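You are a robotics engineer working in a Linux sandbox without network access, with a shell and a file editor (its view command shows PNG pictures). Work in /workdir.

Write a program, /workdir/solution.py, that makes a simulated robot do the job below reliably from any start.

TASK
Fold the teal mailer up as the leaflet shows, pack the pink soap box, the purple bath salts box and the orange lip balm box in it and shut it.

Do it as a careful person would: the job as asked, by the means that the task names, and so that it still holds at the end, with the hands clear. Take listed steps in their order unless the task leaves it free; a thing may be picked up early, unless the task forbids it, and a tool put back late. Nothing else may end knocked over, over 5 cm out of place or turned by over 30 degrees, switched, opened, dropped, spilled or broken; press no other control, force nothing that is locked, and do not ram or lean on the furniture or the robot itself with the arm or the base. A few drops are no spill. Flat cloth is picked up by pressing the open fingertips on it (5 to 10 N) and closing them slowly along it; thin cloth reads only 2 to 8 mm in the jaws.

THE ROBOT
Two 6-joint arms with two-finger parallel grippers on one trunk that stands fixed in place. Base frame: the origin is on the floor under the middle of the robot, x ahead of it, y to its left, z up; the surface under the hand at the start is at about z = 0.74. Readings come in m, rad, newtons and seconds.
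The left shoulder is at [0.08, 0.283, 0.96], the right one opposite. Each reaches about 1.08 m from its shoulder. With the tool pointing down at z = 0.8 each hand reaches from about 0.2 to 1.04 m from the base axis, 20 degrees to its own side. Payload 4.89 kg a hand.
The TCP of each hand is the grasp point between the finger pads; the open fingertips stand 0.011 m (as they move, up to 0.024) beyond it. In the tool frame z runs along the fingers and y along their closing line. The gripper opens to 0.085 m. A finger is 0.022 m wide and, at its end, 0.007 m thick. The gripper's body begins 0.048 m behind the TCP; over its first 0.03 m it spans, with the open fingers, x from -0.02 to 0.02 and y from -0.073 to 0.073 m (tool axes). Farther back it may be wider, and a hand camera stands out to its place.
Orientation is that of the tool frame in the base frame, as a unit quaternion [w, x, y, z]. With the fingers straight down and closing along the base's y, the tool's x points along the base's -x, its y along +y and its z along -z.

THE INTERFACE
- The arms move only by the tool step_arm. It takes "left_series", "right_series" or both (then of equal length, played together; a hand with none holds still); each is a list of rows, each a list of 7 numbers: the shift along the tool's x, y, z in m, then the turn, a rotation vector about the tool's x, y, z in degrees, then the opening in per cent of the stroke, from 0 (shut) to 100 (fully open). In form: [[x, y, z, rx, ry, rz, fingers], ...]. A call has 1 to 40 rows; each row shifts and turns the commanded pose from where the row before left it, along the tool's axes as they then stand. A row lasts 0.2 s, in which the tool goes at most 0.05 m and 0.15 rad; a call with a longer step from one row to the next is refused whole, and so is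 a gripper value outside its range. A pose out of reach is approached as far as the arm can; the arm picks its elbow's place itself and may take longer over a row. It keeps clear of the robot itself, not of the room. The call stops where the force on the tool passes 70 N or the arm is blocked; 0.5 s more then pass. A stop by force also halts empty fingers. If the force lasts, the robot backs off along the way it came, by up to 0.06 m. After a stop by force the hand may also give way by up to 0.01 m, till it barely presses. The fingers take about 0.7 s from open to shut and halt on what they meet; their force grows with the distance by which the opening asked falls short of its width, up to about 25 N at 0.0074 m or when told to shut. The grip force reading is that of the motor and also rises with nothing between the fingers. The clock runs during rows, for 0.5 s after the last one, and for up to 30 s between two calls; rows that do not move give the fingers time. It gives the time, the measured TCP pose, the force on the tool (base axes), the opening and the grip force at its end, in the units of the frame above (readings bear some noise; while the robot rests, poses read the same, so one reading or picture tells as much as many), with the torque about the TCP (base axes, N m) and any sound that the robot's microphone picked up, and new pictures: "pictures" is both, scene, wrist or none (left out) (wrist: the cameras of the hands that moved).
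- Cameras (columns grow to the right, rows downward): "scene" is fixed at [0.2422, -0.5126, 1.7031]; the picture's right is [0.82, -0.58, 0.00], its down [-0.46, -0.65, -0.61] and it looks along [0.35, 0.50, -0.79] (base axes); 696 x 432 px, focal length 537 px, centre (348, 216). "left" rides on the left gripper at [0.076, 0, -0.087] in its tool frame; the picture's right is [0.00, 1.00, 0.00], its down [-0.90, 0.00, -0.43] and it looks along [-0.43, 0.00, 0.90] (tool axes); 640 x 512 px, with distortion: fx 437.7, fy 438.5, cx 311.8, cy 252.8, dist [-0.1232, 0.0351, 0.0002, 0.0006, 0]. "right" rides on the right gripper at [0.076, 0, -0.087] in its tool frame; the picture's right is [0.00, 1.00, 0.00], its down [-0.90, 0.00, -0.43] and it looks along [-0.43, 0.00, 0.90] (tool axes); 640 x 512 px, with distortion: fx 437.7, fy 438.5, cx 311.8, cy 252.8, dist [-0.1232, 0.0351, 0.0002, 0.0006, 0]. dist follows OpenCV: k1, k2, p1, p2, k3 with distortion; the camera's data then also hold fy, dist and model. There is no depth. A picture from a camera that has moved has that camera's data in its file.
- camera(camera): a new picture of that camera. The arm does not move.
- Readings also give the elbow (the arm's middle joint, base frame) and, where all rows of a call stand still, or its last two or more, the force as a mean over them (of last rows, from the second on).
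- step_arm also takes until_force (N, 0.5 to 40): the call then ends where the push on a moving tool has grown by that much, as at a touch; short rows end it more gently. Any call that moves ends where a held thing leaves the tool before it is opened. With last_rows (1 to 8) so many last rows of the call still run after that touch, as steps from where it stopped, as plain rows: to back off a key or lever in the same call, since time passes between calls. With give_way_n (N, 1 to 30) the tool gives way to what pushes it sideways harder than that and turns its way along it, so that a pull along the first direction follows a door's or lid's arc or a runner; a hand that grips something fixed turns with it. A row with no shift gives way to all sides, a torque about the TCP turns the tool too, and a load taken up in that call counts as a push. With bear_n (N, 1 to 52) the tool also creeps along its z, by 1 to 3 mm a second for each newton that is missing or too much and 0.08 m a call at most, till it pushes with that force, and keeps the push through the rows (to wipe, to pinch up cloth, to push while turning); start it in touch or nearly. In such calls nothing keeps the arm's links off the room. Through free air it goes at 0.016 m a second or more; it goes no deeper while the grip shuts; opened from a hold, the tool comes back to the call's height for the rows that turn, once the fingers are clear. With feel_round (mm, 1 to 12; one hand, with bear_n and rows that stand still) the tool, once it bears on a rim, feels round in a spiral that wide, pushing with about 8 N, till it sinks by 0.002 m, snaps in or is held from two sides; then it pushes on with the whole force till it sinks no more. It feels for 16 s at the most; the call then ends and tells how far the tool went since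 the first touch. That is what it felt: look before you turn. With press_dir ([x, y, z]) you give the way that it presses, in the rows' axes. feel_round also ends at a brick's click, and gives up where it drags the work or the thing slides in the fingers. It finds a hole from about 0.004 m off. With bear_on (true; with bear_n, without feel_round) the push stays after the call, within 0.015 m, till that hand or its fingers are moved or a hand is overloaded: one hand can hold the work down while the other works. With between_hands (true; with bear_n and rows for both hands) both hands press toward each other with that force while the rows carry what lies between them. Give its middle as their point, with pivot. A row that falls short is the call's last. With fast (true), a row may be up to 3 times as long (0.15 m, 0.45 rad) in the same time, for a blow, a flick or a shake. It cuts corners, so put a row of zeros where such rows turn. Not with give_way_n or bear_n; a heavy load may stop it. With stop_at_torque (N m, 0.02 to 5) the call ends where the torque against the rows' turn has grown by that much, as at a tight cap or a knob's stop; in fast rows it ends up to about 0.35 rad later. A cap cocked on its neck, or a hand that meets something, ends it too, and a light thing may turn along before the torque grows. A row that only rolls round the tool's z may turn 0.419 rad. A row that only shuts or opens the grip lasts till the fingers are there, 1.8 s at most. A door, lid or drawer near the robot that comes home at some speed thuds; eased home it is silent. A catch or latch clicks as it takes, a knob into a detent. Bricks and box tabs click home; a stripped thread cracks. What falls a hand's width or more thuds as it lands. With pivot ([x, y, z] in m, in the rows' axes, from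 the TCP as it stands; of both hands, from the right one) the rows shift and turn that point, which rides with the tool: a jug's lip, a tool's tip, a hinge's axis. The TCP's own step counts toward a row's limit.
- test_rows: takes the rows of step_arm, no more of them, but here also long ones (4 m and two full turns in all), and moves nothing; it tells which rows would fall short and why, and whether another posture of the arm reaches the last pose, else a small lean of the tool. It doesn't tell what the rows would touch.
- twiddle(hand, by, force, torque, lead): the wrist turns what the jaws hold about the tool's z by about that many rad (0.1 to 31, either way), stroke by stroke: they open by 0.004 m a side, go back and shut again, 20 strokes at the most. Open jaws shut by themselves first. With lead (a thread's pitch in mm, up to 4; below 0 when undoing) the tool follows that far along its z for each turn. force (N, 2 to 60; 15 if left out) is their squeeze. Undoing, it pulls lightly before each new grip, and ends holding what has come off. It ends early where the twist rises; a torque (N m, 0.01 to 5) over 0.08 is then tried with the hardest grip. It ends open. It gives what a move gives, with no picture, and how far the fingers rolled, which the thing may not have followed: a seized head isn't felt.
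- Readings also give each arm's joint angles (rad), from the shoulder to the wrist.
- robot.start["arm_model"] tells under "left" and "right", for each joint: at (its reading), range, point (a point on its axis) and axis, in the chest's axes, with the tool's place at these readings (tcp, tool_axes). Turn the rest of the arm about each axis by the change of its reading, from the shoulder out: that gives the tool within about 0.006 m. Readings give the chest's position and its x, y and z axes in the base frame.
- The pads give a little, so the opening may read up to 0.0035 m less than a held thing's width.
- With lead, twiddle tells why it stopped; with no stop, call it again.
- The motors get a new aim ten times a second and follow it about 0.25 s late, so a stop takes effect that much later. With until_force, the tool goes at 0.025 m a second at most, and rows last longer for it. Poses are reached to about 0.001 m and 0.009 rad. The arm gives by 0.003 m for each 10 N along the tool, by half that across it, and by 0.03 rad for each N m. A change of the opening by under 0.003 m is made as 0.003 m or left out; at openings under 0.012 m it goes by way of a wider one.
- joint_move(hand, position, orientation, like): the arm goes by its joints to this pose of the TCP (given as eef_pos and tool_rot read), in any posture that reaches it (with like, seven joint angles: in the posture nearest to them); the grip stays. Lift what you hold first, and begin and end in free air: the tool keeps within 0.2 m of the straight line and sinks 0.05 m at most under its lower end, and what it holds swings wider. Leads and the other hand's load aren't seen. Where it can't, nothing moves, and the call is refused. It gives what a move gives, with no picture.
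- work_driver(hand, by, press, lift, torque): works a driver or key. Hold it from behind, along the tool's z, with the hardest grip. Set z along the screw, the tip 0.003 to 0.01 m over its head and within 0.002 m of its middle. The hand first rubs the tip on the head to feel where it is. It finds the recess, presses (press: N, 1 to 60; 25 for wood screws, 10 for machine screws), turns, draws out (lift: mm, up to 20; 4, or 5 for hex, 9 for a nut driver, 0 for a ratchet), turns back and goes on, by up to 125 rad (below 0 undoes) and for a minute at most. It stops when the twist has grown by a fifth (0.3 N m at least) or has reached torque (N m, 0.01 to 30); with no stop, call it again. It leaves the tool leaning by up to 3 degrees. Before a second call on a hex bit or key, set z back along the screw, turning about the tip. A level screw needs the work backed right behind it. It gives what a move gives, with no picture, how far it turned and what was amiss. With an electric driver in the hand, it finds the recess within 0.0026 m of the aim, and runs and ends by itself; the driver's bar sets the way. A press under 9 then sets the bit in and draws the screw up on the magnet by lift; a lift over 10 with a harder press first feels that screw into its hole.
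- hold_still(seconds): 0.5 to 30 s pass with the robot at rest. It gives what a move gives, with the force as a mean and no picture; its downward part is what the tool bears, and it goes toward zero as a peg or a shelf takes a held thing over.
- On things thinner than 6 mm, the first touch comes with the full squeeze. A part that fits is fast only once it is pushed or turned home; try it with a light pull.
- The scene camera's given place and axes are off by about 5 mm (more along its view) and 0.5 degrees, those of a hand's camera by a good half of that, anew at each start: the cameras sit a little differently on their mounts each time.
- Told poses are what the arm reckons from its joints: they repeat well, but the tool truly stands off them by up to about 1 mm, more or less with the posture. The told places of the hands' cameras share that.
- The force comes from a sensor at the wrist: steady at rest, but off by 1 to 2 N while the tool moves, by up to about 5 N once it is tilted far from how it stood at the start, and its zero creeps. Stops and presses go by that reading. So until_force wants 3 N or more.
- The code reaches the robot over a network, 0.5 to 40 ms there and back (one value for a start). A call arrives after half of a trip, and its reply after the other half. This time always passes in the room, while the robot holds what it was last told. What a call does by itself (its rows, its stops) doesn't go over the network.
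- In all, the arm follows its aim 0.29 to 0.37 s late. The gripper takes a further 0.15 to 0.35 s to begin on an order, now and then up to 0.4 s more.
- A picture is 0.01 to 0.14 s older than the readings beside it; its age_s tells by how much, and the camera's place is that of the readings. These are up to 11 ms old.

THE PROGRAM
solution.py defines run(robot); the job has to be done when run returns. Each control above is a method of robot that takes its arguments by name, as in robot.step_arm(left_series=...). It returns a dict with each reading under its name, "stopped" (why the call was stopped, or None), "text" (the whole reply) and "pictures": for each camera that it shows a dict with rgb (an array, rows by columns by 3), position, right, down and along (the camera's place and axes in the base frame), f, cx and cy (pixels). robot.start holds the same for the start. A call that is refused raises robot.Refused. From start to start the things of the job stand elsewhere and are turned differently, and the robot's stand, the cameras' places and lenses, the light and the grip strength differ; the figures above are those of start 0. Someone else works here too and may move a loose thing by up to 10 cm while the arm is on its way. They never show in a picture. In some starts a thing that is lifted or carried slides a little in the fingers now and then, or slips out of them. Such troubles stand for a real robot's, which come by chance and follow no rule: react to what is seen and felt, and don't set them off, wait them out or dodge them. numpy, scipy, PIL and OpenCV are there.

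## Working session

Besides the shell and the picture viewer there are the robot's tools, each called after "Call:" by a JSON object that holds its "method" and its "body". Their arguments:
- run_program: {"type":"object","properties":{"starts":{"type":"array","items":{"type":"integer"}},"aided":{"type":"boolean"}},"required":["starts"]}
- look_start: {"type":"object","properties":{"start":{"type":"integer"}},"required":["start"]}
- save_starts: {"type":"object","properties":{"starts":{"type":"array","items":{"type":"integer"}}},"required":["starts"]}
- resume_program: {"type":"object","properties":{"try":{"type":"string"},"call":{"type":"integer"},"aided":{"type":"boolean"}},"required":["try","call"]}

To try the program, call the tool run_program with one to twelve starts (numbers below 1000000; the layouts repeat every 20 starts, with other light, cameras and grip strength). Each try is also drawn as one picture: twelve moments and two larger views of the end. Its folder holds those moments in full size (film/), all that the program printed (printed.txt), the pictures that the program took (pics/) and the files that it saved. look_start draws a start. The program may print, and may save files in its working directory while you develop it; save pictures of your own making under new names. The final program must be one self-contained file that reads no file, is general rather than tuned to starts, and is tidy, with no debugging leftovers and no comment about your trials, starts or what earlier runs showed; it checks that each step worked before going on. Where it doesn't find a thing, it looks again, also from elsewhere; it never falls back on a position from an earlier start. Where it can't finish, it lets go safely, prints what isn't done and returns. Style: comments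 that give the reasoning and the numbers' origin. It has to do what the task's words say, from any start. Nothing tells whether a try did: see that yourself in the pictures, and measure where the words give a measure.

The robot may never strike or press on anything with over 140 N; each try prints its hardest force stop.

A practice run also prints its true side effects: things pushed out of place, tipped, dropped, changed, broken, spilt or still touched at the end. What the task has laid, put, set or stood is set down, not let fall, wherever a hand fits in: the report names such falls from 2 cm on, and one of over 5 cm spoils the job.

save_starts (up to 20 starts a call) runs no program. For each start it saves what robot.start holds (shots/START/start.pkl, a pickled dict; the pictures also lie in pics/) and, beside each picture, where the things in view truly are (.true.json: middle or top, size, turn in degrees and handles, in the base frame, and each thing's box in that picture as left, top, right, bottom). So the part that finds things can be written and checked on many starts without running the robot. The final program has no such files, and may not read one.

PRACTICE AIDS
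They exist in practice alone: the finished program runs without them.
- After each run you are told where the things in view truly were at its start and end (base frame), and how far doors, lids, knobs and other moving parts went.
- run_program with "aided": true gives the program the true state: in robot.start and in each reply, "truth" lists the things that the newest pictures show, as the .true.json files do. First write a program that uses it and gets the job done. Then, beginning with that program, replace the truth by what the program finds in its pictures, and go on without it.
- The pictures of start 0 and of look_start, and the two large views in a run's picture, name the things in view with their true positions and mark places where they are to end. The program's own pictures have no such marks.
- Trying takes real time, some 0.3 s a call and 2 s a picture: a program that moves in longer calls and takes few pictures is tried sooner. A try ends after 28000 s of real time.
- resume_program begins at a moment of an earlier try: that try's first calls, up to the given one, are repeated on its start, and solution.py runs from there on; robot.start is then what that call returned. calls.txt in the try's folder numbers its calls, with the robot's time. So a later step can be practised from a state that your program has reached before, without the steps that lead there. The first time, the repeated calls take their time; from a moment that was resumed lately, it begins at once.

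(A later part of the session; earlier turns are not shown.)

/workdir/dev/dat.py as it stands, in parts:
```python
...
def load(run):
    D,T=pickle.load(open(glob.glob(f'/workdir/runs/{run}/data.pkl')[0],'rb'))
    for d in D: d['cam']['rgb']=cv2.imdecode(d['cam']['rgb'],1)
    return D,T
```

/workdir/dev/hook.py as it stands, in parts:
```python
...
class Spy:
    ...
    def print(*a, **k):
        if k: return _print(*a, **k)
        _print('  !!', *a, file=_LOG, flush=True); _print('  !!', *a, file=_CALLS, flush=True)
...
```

```bash
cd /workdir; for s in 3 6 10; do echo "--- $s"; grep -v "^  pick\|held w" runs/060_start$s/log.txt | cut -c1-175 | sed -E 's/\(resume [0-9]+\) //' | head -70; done
```

```text
--- 3
  look 1 1.5s (336.3 196.3 -104.9) err(-3.7 -4.7 0.1)
  item 2 purple span 600: (474.9 -50.1 105.2) err(3.9 0.9 0.2)
  item 3 orange span 600: (523.3 -156.0 88.6) err(4.3 2.0 -0.4)
  item 4 pink span 600: (615.5 360.4 83.3) err(-5.5 -5.6 0.3)
table front 200 wall 575 places [[450.0, 110.0, -90.0], [450.0, 110.0, -90.0], [450.0, 25.0, -90.0]]
== bring the mailer into reach [9] 6s
  item 5 purple span 130: (466.2 -56.1 105.6) err(-4.8 -5.1 0.6)
  look 6 0.2s (340.5 204.8 -104.9) err(0.5 3.8 0.1)
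  item 7 orange span 130: (517.7 -155.4 89.4) err(-1.3 2.6 0.4)
    [31] 61s carry: R(648.7 -93.7 37.1) F(-0.4 -0.1 0.3) w29.7 |  stopped in row 7 (right hand): the force on the tool passed its limit at 70
  !! bring the mailer into reach: stopped in row 7 (right hand): the force on the tool passed its limit at 70 N (the readings are from after the stop); the commanded pose is n
  look 8 0.2s (340.6 204.9 -104.9) err(0.6 3.9 0.1)
== bring the mailer into reach [36] 68s
  drag (340.0 201.0 -105.0) -> (450.0 110.0 -90.0)
  look 9 0.2s (451.5 127.6 -97.5) err(-1.5 3.6 -1.3)
== calibrate the cameras [47] 90s
  mounts (1.0 3.0 -3.9 -0.3 0.4 0.2 -1.9 -1.1 -0.6 0.2 0.0 0.1) True
  look 10 0.2s (454.2 123.5 -96.3) err(1.2 -0.5 -0.3)
== fold the front wall up [59] 107s
  look 11 0.2s (453.5 122.5 -96.2) err(0.5 -0.5 -0.1) F=79
== fold the back wall up [78] 159s
  look 12 0.2s (449.6 121.6 -96.0) err(1.6 -0.4 -0.0) flap=14
== fold the back wall up [108] 229s
  look 13 0.2s (448.7 119.0 -96.5) err(1.7 -1.0 -0.3) B=76 lid=9
== bring the mailer into reach [122] 267s
  drag (447.0 120.0 -96.2) -> (450.0 25.0 -90.0)
  look 14 0.2s (453.7 23.9 -90.2) err(0.7 -1.1 0.1) B=70
== fold the right ears in [133] 290s
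  look 15 0.1s (453.6 25.6 -90.3) err(0.6 -0.4 -0.0) F=72 RBe=79 RFe=82
== fold the left ears in [151] 330s
  look 16 0.1s (452.2 23.7 -90.2) err(0.2 -0.3 -0.2) LBe=80 LFe=83
== lock the right wall [170] 373s
    [211] 461s press_home: R(88.8 10.6 13.0) F(4.4 0.9 28.8) w9.7 | M(-1 5 0) Rt=80 Ri=100 heard: click, click
  look 17 0.2s (472.1 18.6 -81.0) err(13.1 1.6 4.0) F=88 lid=-1 Lw=-1 Ro=90 Rt=94 Ri=86 RFe=90
== lock the left wall [219] 472s
    [239] 524s press_home: L(-87.6 11.5 16.3) F(-0.4 1.3 19.7) w9.7 | M(2 -0 0) Lt=82 Li=99 heard: click, click
  look 18 0.2s (474.8 21.2 -88.8) err(14.8 -0.8 0.2) Lt=95 Li=86 LFe=90
== pack the purple bath salts box [247] 536s
  item 20 purple span 130: (561.8 -260.0 59.9) err(1.8 0.0 -0.1)
  look 21 0.2s (462.7 23.8 -87.5) err(0.7 0.8 0.5)
  item 22 purple span 90: (463.4 -28.2 1.1) err(1.4 -2.2 0.1)
  look 23 0.2s (462.7 23.1 -87.6) err(0.7 0.1 0.4)
== pack the orange lip balm box [265] 568s
  item 25 orange span 130: none
  item 26 orange span 600: (643.9 -91.8 57.6) err(0.9 0.2 0.6)
  item 27 orange span 130: (644.0 -91.2 57.6) err(1.0 0.8 0.6)
  look 28 0.2s (462.6 23.3 -87.5) err(0.6 0.3 0.5)
== pack the orange lip balm box [291] 606s
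  item 30 orange span 130: (562.1 -259.3 12.2) err(1.1 -0.3 0.2)
  look 31 0.2s (462.6 23.2 -87.6) err(0.6 0.2 0.4)
  item 32 orange span 90: (462.3 76.2 1.6) err(0.3 -0.8 -0.4)
  look 33 0.2s (462.6 23.0 -87.7) err(0.6 -0.0 0.3)
== pack the pink soap box [309] 633s
  item 35 pink span 130: (621.3 365.4 82.9) err(0.3 -0.6 -0.1)
    [318] 655s carry: L(-9.1 1.4 14.7) F(0.0 0.1 -0.1) w46.0 | M(0 0 -0) stopped in row 4 (left hand): the force on the tool changed by as much as w
  look 36 0.2s (463.0 23.1 -87.8) err(1.0 0.1 0.2)
  item 37 pink span 90: (463.2 31.8 2.0) err(0.2 -0.2 0.0)
  look 38 0.2s (463.0 23.3 -87.8) err(1.0 0.3 0.2)
== fold the right wing in [327] 665s
  look 39 0.2s (462.3 23.7 -87.5) err(1.3 0.7 0.5) Rw=90
== fold the left wing in [339] 695s
  look 40 0.2s (461.5 20.4 -87.9) err(1.5 -0.6 0.1) Lw=90 Rw=87
== fold the flap in [351] 724s
  look 41 0.2s (460.2 19.9 -87.6) err(1.2 -0.1 0.4) flap=57
== shut the lid [364] 748s
  look 42 0.2s (460.4 20.2 -87.3) err(1.4 -0.8 -0.3) lid=90 Rw=89
  !! The mailer is folded, packed and shut.
end [380] 786s
--- 6
  look 1 1.5s (743.8 197.6 -100.3) err(1.8 0.6 -0.1)
  item 2 purple span 600: (856.2 -9.9 52.4) err(2.2 -0.9 -0.6)
  item 3 orange span 600: (824.9 -172.3 140.6) err(-3.1 1.7 -0.4)
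  item 4 pink span 600: (943.9 460.8 51.1) err(3.9 0.8 0.1)
table front 495 wall 640 places [[640.0, 110.0, -90.0], [540.0, 160.0, -90.0], [595.0, 90.0, -90.0]]
== bring the mailer into reach [9] 6s
  item 5 purple span 130: (856.9 -8.2 52.3) err(2.9 0.8 -0.7)
  look 6 0.2s (744.2 197.5 -100.3) err(2.2 0.5 -0.1)
  drag (742.0 197.0 -100.2) -> (640.0 110.0 -90.0)
  look 7 0.2s (627.8 117.0 -90.2) err(-0.2 -1.0 -0.2)
== calibrate the cameras [33] 65s
  mounts (-0.5 -0.0 0.4 0.1 0.0 0.1 1.8 3.6 -1.2 0.1 -0.2 0.2) True
  look 8 0.2s (628.7 119.9 -90.7) err(0.7 1.9 -0.7)
== fold the front wall up [45] 82s
  look 9 0.2s (628.4 119.9 -90.7) err(0.4 1.9 -0.7) F=78
== bring the mailer into reach [64] 134s
  drag (628.0 118.0 -90.0) -> (540.0 160.0 -90.0)
  look 10 0.2s (529.5 165.6 -91.6) err(0.5 1.6 -0.6)
== fold the back wall up [75] 155s
  look 11 0.2s (523.6 163.0 -91.4) err(0.6 1.0 -0.4)
== fold the back wall up [105] 226s
  look 12 0.2s (522.6 161.0 -91.4) err(0.6 1.0 -0.4)
== bring the mailer into reach [119] 264s
  drag (522.0 160.0 -91.0) -> (595.0 90.0 -90.0)
  look 13 0.2s (607.6 89.4 -86.6) err(2.6 1.4 0.4)
== fold the right ears in [129] 286s
  look 14 0.1s (604.5 89.7 -87.6) err(-0.5 1.7 -0.6) F=72 RFe=82
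== fold the right ears in [148] 332s
  look 15 0.2s (605.1 90.0 -87.6) err(0.1 2.0 -0.6)
== fold the right ears in [163] 367s
  look 16 0.1s (605.0 90.7 -87.6) err(0.0 1.7 -0.6)
== fold the right ears in [178] 400s
  look 17 0.1s (605.2 91.6 -87.6) err(0.2 1.6 -0.6)
== fold the right ears in [193] 433s
  look 18 0.2s (605.0 91.9 -87.7) err(0.0 1.9 -0.7)
  !! Stopped: could not fold the right ears in. Not done: fold the right ears in, fold the left ears in, lock the right wall, lock the left wall, pack the purple bath salts bo
end [208] 464s
--- 10
  look 1 1.5s (534.3 217.5 17.8) err(-4.7 -1.5 -0.3)
  item 2 purple span 600: (560.0 -2.8 11.5) err(-5.0 -2.8 0.5)
  item 3 orange span 600: (627.9 -130.9 20.2) err(-1.1 -5.9 -0.8)
  item 4 pink span 600: (663.9 479.4 143.7) err(-4.1 -1.6 -0.3)
table front 300 wall 635 places [[450.0, 110.0, -90.0], [450.0, 110.0, -90.0], [450.0, 85.0, -90.0]]
== bring the mailer into reach [9] 6s
  item 5 purple span 130: (560.1 -2.2 11.4) err(-4.9 -2.2 0.4)
  look 6 0.2s (534.7 219.1 17.7) err(-4.3 0.1 -0.3)
  item 7 pink span 130: (665.3 477.5 143.7) err(-2.7 -3.5 -0.3)
  look 8 0.2s (534.7 219.2 17.8) err(-4.3 0.2 -0.2)
  drag (539.0 219.0 18.0) -> (450.0 110.0 -90.0)
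  look 9 0.2s (516.0 54.1 -32.8) err(0.0 -1.9 0.1)
== bring the mailer into reach [47] 90s
  item 10 orange span 130: (627.8 -129.1 20.9) err(-1.2 -4.1 -0.1)
  look 11 0.2s (516.5 53.6 -32.8) err(0.5 -2.4 0.1)
  drag (516.0 56.0 -32.9) -> (450.0 110.0 -90.0)
  look 12 0.2s (509.3 57.1 -33.4) err(-3.7 0.1 -0.3)
== bring the mailer into reach [72] 134s
  drag (513.0 57.0 -33.1) -> (450.0 110.0 -90.0)
  look 13 0.2s (508.1 57.0 -33.7) err(-3.9 0.0 0.3)
== bring the mailer into reach [83] 156s
  drag (512.0 57.0 -34.0) -> (450.0 110.0 -90.0)
  look 14 0.2s (510.7 55.1 -34.0) err(0.7 -2.9 0.0)
== bring the mailer into reach [94] 178s
  drag (510.0 58.0 -34.0) -> (450.0 110.0 -90.0)
  look 15 0.2s (509.7 55.5 -34.2) err(-0.3 -2.5 -0.2)
== bring the mailer into reach [105] 200s
  drag (510.0 58.0 -34.0) -> (450.0 110.0 -90.0)
  look 16 0.2s (508.3 56.2 -34.5) err(0.3 -2.8 0.4)
== bring the mailer into reach [116] 221s
  drag (508.0 59.0 -34.9) -> (450.0 110.0 -90.0)
  look 17 0.2s (507.1 56.6 -34.8) err(0.1 -2.4 0.1)
== bring the mailer into reach [127] 243s
  drag (507.0 59.0 -34.9) -> (450.0 110.0 -90.0)
  look 18 0.2s (507.1 56.6 -34.9) err(0.1 -2.4 0.0)
== bring the mailer into reach [138] 264s
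  drag (507.0 59.0 -34.9) -> (450.0 110.0 -90.0)
  look 19 0.2s (506.3 56.8 -34.9) err(0.3 -2.2 -0.0)
== bring the mailer into reach [149] 286s
  drag (506.0 59.0 -34.9) -> (450.0 110.0 -90.0)
  look 20 0.2s (506.4 56.6 -35.1) err(0.4 -2.4 0.1)
  !! Stopped: could not bring the mailer into reach. Not done: bring the mailer into reach, calibrate the cameras, fold the front wall up, bring the mailer into reach, fold th
end [160] 308s
```

```bash
cd /workdir; sed -n '/^\[28\]/,/^\[33\]/p' runs/060_start3/moves.txt | cut -c1-200; echo; awk '/== fold the back/{c++} c==1' runs/060_start6/moves.txt | cut -c1-170 | head -28; echo; grep -A7 "  drag" runs/060_start10/moves.txt | cut -c1-170 | head -18
```

```text
[28] 56s pick: R(519.0 -157.5 28.0) F(-0.3 -0.1 0.7) w53.9 |  
[29] 58s pick: R(519.2 -157.2 9.8) F(-0.2 0.2 0.7) w53.9 |  
[30] 60s pick: R(519.2 -157.2 9.8) F(-0.3 0.2 0.5) w29.7 |  
    held w29.7 f7.4
[31] 61s carry: R(648.7 -93.7 37.1) F(-0.4 -0.1 0.3) w29.7 |  stopped in row 7 (right hand): the force on the tool passed its limit at 70
  !! bring the mailer into reach: stopped in row 7 (right hand): the force on the tool passed its limit at 70 N (the readings are from after the stop); the commanded pose is now the measured one
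[32] 63s withdraw: R(648.6 -93.2 37.4) F(-1.5 0.9 2.3) w46.0 |  
[33] 65s withdraw: R(648.5 -92.0 264.0) F(-0.5 -0.1 -0.3) w46.4 |  

== fold the back wall up [75] 155s
[76] 158s fold_back: L(-189.2 259.8 240.7) F(0.9 0.4 1.0) R(90.4 -18.7 281.7) F(-0.5 -0.3 -0.7) w70.6 | M(0 0 -0) 
[77] 161s fold_back: R(-1.5 162.2 94.3) F(0.1 -0.4 -0.6) | M(0 0 -0) 
[78] 163s hold: R(0.5 159.7 9.7) F(0.1 0.0 -0.5) | M(0 0 -0) 
[79] 165s hold: R(0.2 159.8 5.9) F(7.4 -6.7 32.2) | M(-0 1 -0) 
[80] 166s hold: R(0.2 159.7 5.9) F(1.8 -3.8 35.0) | M(-0 1 -0) 
[81] 169s fold_back: L(1.7 298.8 62.3) F(0.4 -0.1 0.0) R(0.4 159.8 5.9) F(1.5 -3.6 34.9) | M(-0 1 -0) 
[82] 172s scoop: L(-0.0 300.0 2.5) F(0.3 0.6 0.8) R(0.4 159.8 5.9) F(2.7 -4.0 35.1) | M(-0 1 -0) 
[83] 174s scoop: L(-0.6 300.1 -0.0) F(-0.4 -2.3 4.7) R(0.4 159.8 5.9) F(2.3 -3.7 34.5) | M(-0 1 -0) 
[84] 176s scoop: L(-0.6 295.8 0.1) F(0.3 10.9 3.0) R(0.4 159.8 5.9) F(2.6 -4.2 34.9) | M(-0 1 -0) 
[85] 180s scoop: L(-1.0 280.6 37.4) F(0.1 0.9 0.6) R(0.4 159.8 5.9) F(2.7 -3.8 34.8) | M(-0 1 -0) flap=12 
[86] 182s scoop: L(0.2 304.8 5.5) F(0.4 -0.5 0.5) R(0.4 159.8 5.9) F(2.2 -3.8 34.8) | M(-0 1 -0) 
[87] 184s fold_back: R(3.1 155.9 52.3) F(0.2 0.0 -0.8) | M(1 -3 -0) 
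[88] 185s fold_back: R(0.6 -19.0 80.3) F(0.3 -0.1 -0.5) w69.8 | M(1 -3 -0) 
[89] 187s hold: R(0.1 -5.0 8.2) F(-0.4 -0.2 -0.5) w69.8 | M(1 -3 -0) 
[90] 189s hold: R(-0.4 -4.3 2.4) F(3.8 -3.0 30.0) w76.0 | M(1 -2 -0) 
[91] 191s hold: R(-0.3 -4.3 2.3) F(2.5 -1.8 34.6) w76.3 | M(1 -2 -0) 
[92] 192s hold: R(-0.2 -4.3 2.3) F(2.5 -1.5 34.9) w76.3 | M(1 -2 -0) 
[93] 194s get_under: L(0.7 253.5 11.2) F(0.8 -0.4 -0.4) w60.8 R(-0.1 -4.3 2.3) F(2.7 -2.0 34.4) w76.3 | M(1 -2 -0) 
[94] 198s bend: L(0.4 219.5 122.0) F(1.0 2.9 0.2) w51.1 R(-0.1 -4.3 2.2) F(2.5 -1.4 34.7) w76.3 | M(1 -2 -0) B=14 lid=15 flap=27 
[95] 201s bend: R(-0.2 -4.3 2.2) F(2.3 -1.6 34.5) w76.3 | M(1 -2 -0) 
[96] 204s bend: L(0.3 263.9 82.6) F(0.7 -0.7 -0.2) w60.5 R(-0.1 -4.3 2.3) F(2.3 -1.6 34.1) w76.3 | M(1 -2 -0) B=-0 lid=3 flap=14 
[97] 206s get_under: L(-103.4 188.8 16.1) F(0.5 4.4 -0.3) w61.6 R(-0.1 -4.3 2.2) F(2.0 -1.9 34.6) w76.3 | M(1 -2 -0) 
[98] 212s bend: L(-103.5 44.3 152.6) F(0.4 0.4 -0.2) w50.8 R(-0.2 -4.7 2.2) F(2.1 -2.8 34.9) w76.3 | M(1 -3 -0) lid=14 
[99] 216s bend: R(-0.2 -4.7 2.2) F(2.0 -2.2 34.5) w76.3 | M(1 -3 -0) 
[100] 219s bend: L(-102.9 178.9 132.2) F(1.0 -0.5 0.6) w50.8 R(-0.2 -4.6 2.2) F(2.1 -2.3 34.6) w76.3 | M(1 -3 -0) 
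[101] 220s withdraw: R(0.4 -3.9 -3.5) F(-1.3 0.9 22.2) | M(1 -3 -0) 
[102] 224s withdraw: L(-102.9 179.5 264.9) F(0.8 0.1 -1.0) w50.8 R(3.2 -7.9 259.2) F(-0.3 -0.4 -0.8) | M(2 -6 -0) 

  drag (539.0 219.0 18.0) -> (450.0 110.0 -90.0)
[38] 67s step_aside: R(419.6 -309.8 300.4) F(0.1 0.0 0.2) |  
[39] 72s drag: L(521.0 275.2 89.3) F(0.1 0.4 0.7) |  
[40] 74s drag: L(521.3 275.4 6.0) F(0.3 0.6 0.6) |  
[41] 76s drag: L(521.3 275.3 2.3) F(-4.2 1.1 20.2) |  
[42] 84s drag: L(509.1 76.8 -0.6) F(0.3 4.5 9.9) |  
[43] 84s withdraw: L(509.0 76.7 -0.7) F(0.1 4.0 9.5) |  
[44] 87s withdraw: L(508.0 77.4 265.7) F(0.3 0.5 0.0) |  
--
  drag (516.0 56.0 -32.9) -> (450.0 110.0 -90.0)
[62] 115s step_aside: R(420.3 -310.6 300.5) F(0.1 0.2 0.2) |  
[63] 120s drag: L(549.1 106.6 89.0) F(0.0 0.3 1.0) |  
[64] 122s drag: L(549.2 106.9 5.9) F(0.3 -0.5 0.9) |  
[65] 123s drag: L(549.4 106.6 2.1) F(-4.8 2.8 21.0) |  
[66] 128s drag: L(505.9 111.2 0.6) F(2.7 2.5 14.1) |  
[67] 128s withdraw: L(505.9 111.2 0.5) F(3.0 2.2 14.3) |  
[68] 130s withdraw: L(504.5 111.8 34.3) F(0.4 0.3 0.0) |  stopped in row 3 (left hand): the held thing left the tool; the commanded p
--
```

View /workdir/runs/060_start10/film.png

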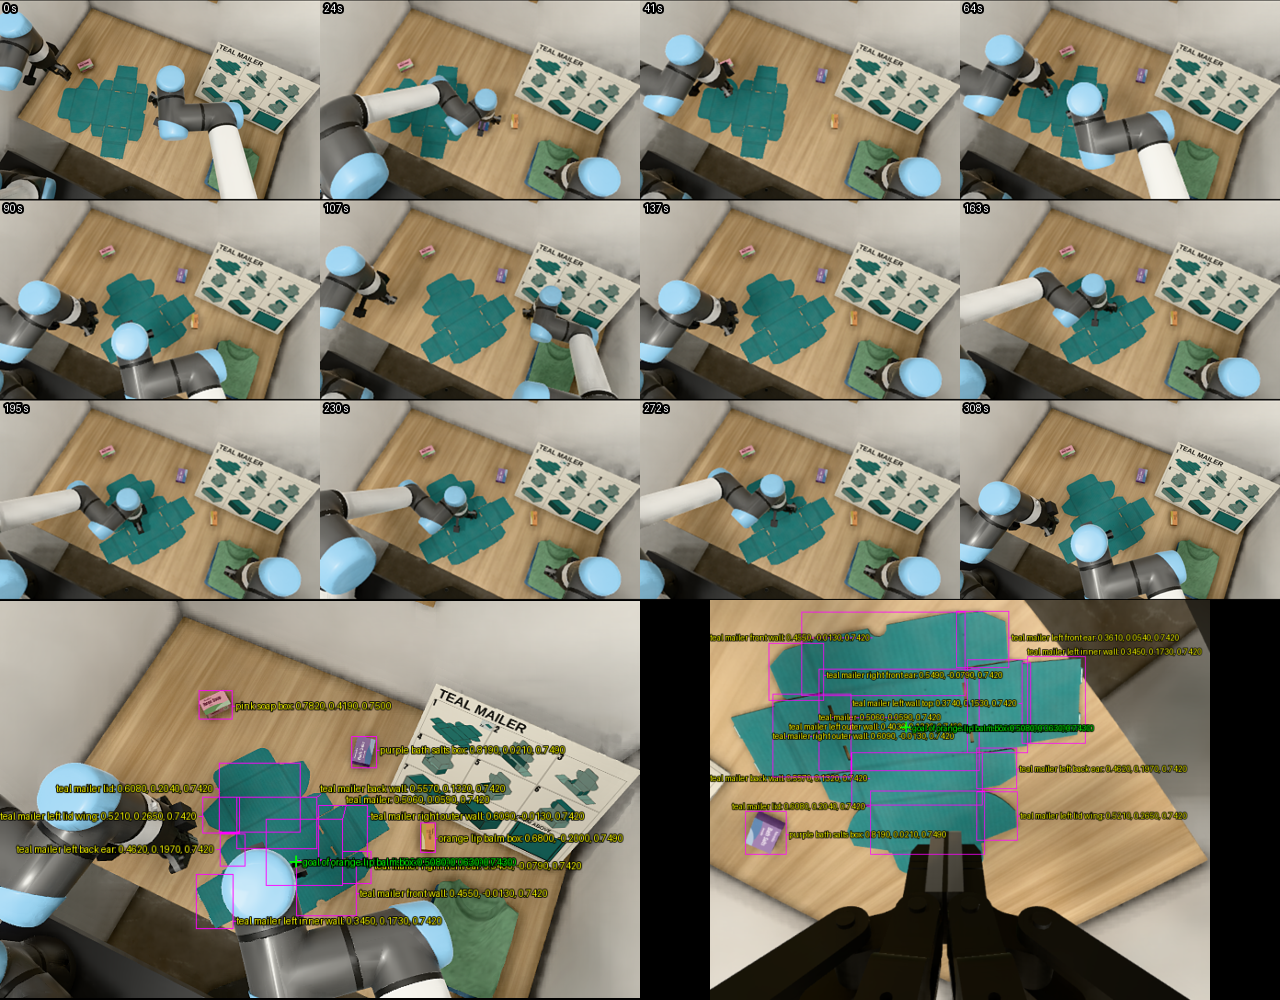

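```bash
cd /workdir
sed -n '/^class Table/,$p' src/3_vision.py; cat > /tmp/t.py <<'E'
import pickle,numpy as np,cv2
d=pickle.load(open('/workdir/runs/060_start3/008_job.pkl','rb')); print(d[3]['loose']); t=d[4]; print(t.keys(), t['room'].shape)
im=cv2.resize(np.uint8(np.clip(t['room'].astype(int)*3,0,255))[::-1,::-1],None,fx=1.6,fy=1.6,interpolation=0)
f=cv2.imread(sorted(__import__('glob').glob('/workdir/runs/060_start3/film/*'))[1]); print(im.shape,f.shape)
im=cv2.cvtColor(im,8); h=max(im.shape[0],f.shape[0]); p=lambda a:np.pad(a,((0,h-a.shape[0]),(0,0),(0,0)))
cv2.imwrite('/workdir/view/t.png',np.hstack([p(im),p(f)]))
E
python /tmp/t.py; ls runs/060_start3/film
```

```text
class Table:
    """Where the table ends, and how far each place on it is from anything that is not to be moved."""
    X, Y = np.arange(150, 1200, 5.0), np.arange(-700, 800, 5.0)

    def __init__(self, views, state, boxes):
        cells = grid(self.X, self.Y, [0])
        shape = len(self.X), len(self.Y)
        wood = np.any([view.pick(view.wood, view.project(cells, state)) for view in views], 0)
        wood = cv2.morphologyEx(np.uint8(wood).reshape(shape), cv2.MORPH_OPEN, np.ones((5, 5)))
        # The blank and the boxes, with their shadows, lie on table as well.
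        flat = (cells - (state['x'], state['y'], 0)) @ turn(Z, state['yaw'])
        covered = cv2.dilate(np.uint8(panel_at(flat) >= 0).reshape(shape), np.ones((7, 7)))
        for pose in boxes:
            covered |= (np.hypot(cells[:, 0] - pose[0], cells[:, 1] - pose[1]) < 65).reshape(shape)
        labels = cv2.connectedComponents(wood | covered)[1]
        free = labels == np.argmax(np.bincount(labels[covered > 0]))
        wood = free & (wood > 0)

        self.front = np.percentile(self.X[wood.argmax(0)[wood.any(0)]], 30)
        self.wall = np.percentile(self.Y[::-1][wood[:, ::-1].argmax(1)[wood.any(1)]], 70)
        # Before the front edge there is air: the blank may hang over it, the fingers pass.
        free |= (self.X < self.front + 20)[:, None]
        free &= self.Y < self.wall
        self.room = 5 * cv2.distanceTransform(np.uint8(free), cv2.DIST_L2, 5)

    def clearance(self, points):
        return View.pick(self.room, (points[..., 1::-1] - (self.Y[0], self.X[0])) / 5)


{'purple bath salts box': array([ 560., -260.,   60.]), 'orange lip balm box': array([800., -20.,  44.]), 'pink soap box': array([621., 366.,  83.])}
dict_keys(['front', 'wall', 'room']) (210, 300)
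(336, 480) (400, 640, 3)
00_0s.png
01_27s.png
02_61s.png
03_90s.png
04_121s.png
05_184s.png
06_233s.png
07_328s.png
08_414s.png
09_512s.png
10_710s.png
11_787s.png
```

View /workdir/view/t.png

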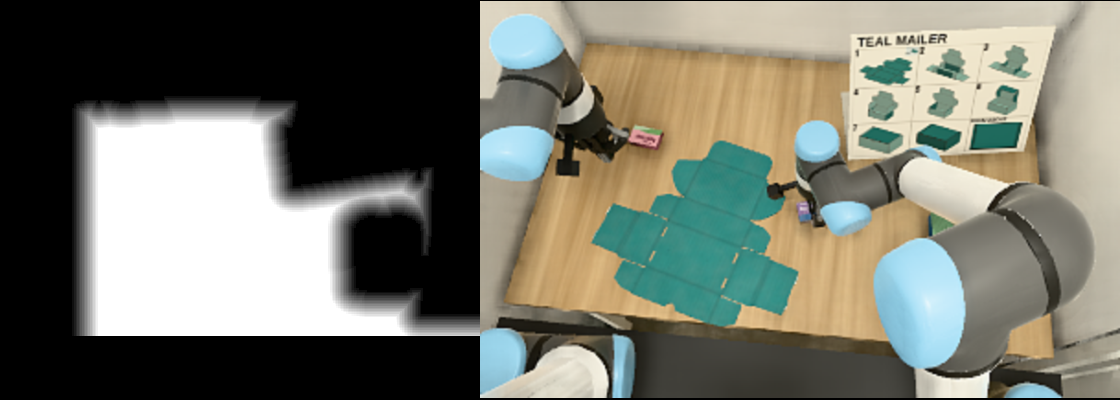

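```bash
cd /workdir; wc src/*.py dev/*.py dev/mk
```

```text
    71    315   2093 src/1_head.py
   104    683   5374 src/2_model.py
   264   1835  14355 src/3_vision.py
   205   1336  10782 src/4_hands.py
   140   1229   7799 src/5_ways.py
   616   4466  36806 src/6_job.py
    25     78   1212 dev/base0.py
    85    383   5337 dev/base1.py
   115    576   7658 dev/base2.py
     5     21    284 dev/c2.py
    20     77   1178 dev/chk.py
    19     76   1455 dev/close_ok.py
     5     14    207 dev/dat.py
    28     90   1702 dev/e.py
    16     63   1011 dev/e1.py
     7     33    432 dev/ed.py
    13     38    783 dev/geo.py
   145   1094   8459 dev/hook.py
     9     28    640 dev/lib.py
    59    268   3971 dev/mock.py
   118    374   7390 dev/model.py
    19     77   1695 dev/pack_old.py
    67    203   4345 dev/st.py
   109    328   6614 dev/st2.py
    37    123   2195 dev/st3.py
    13     47    879 dev/x_lock.py
    12     45    782 dev/mk
  2326  13900 135438 total
```

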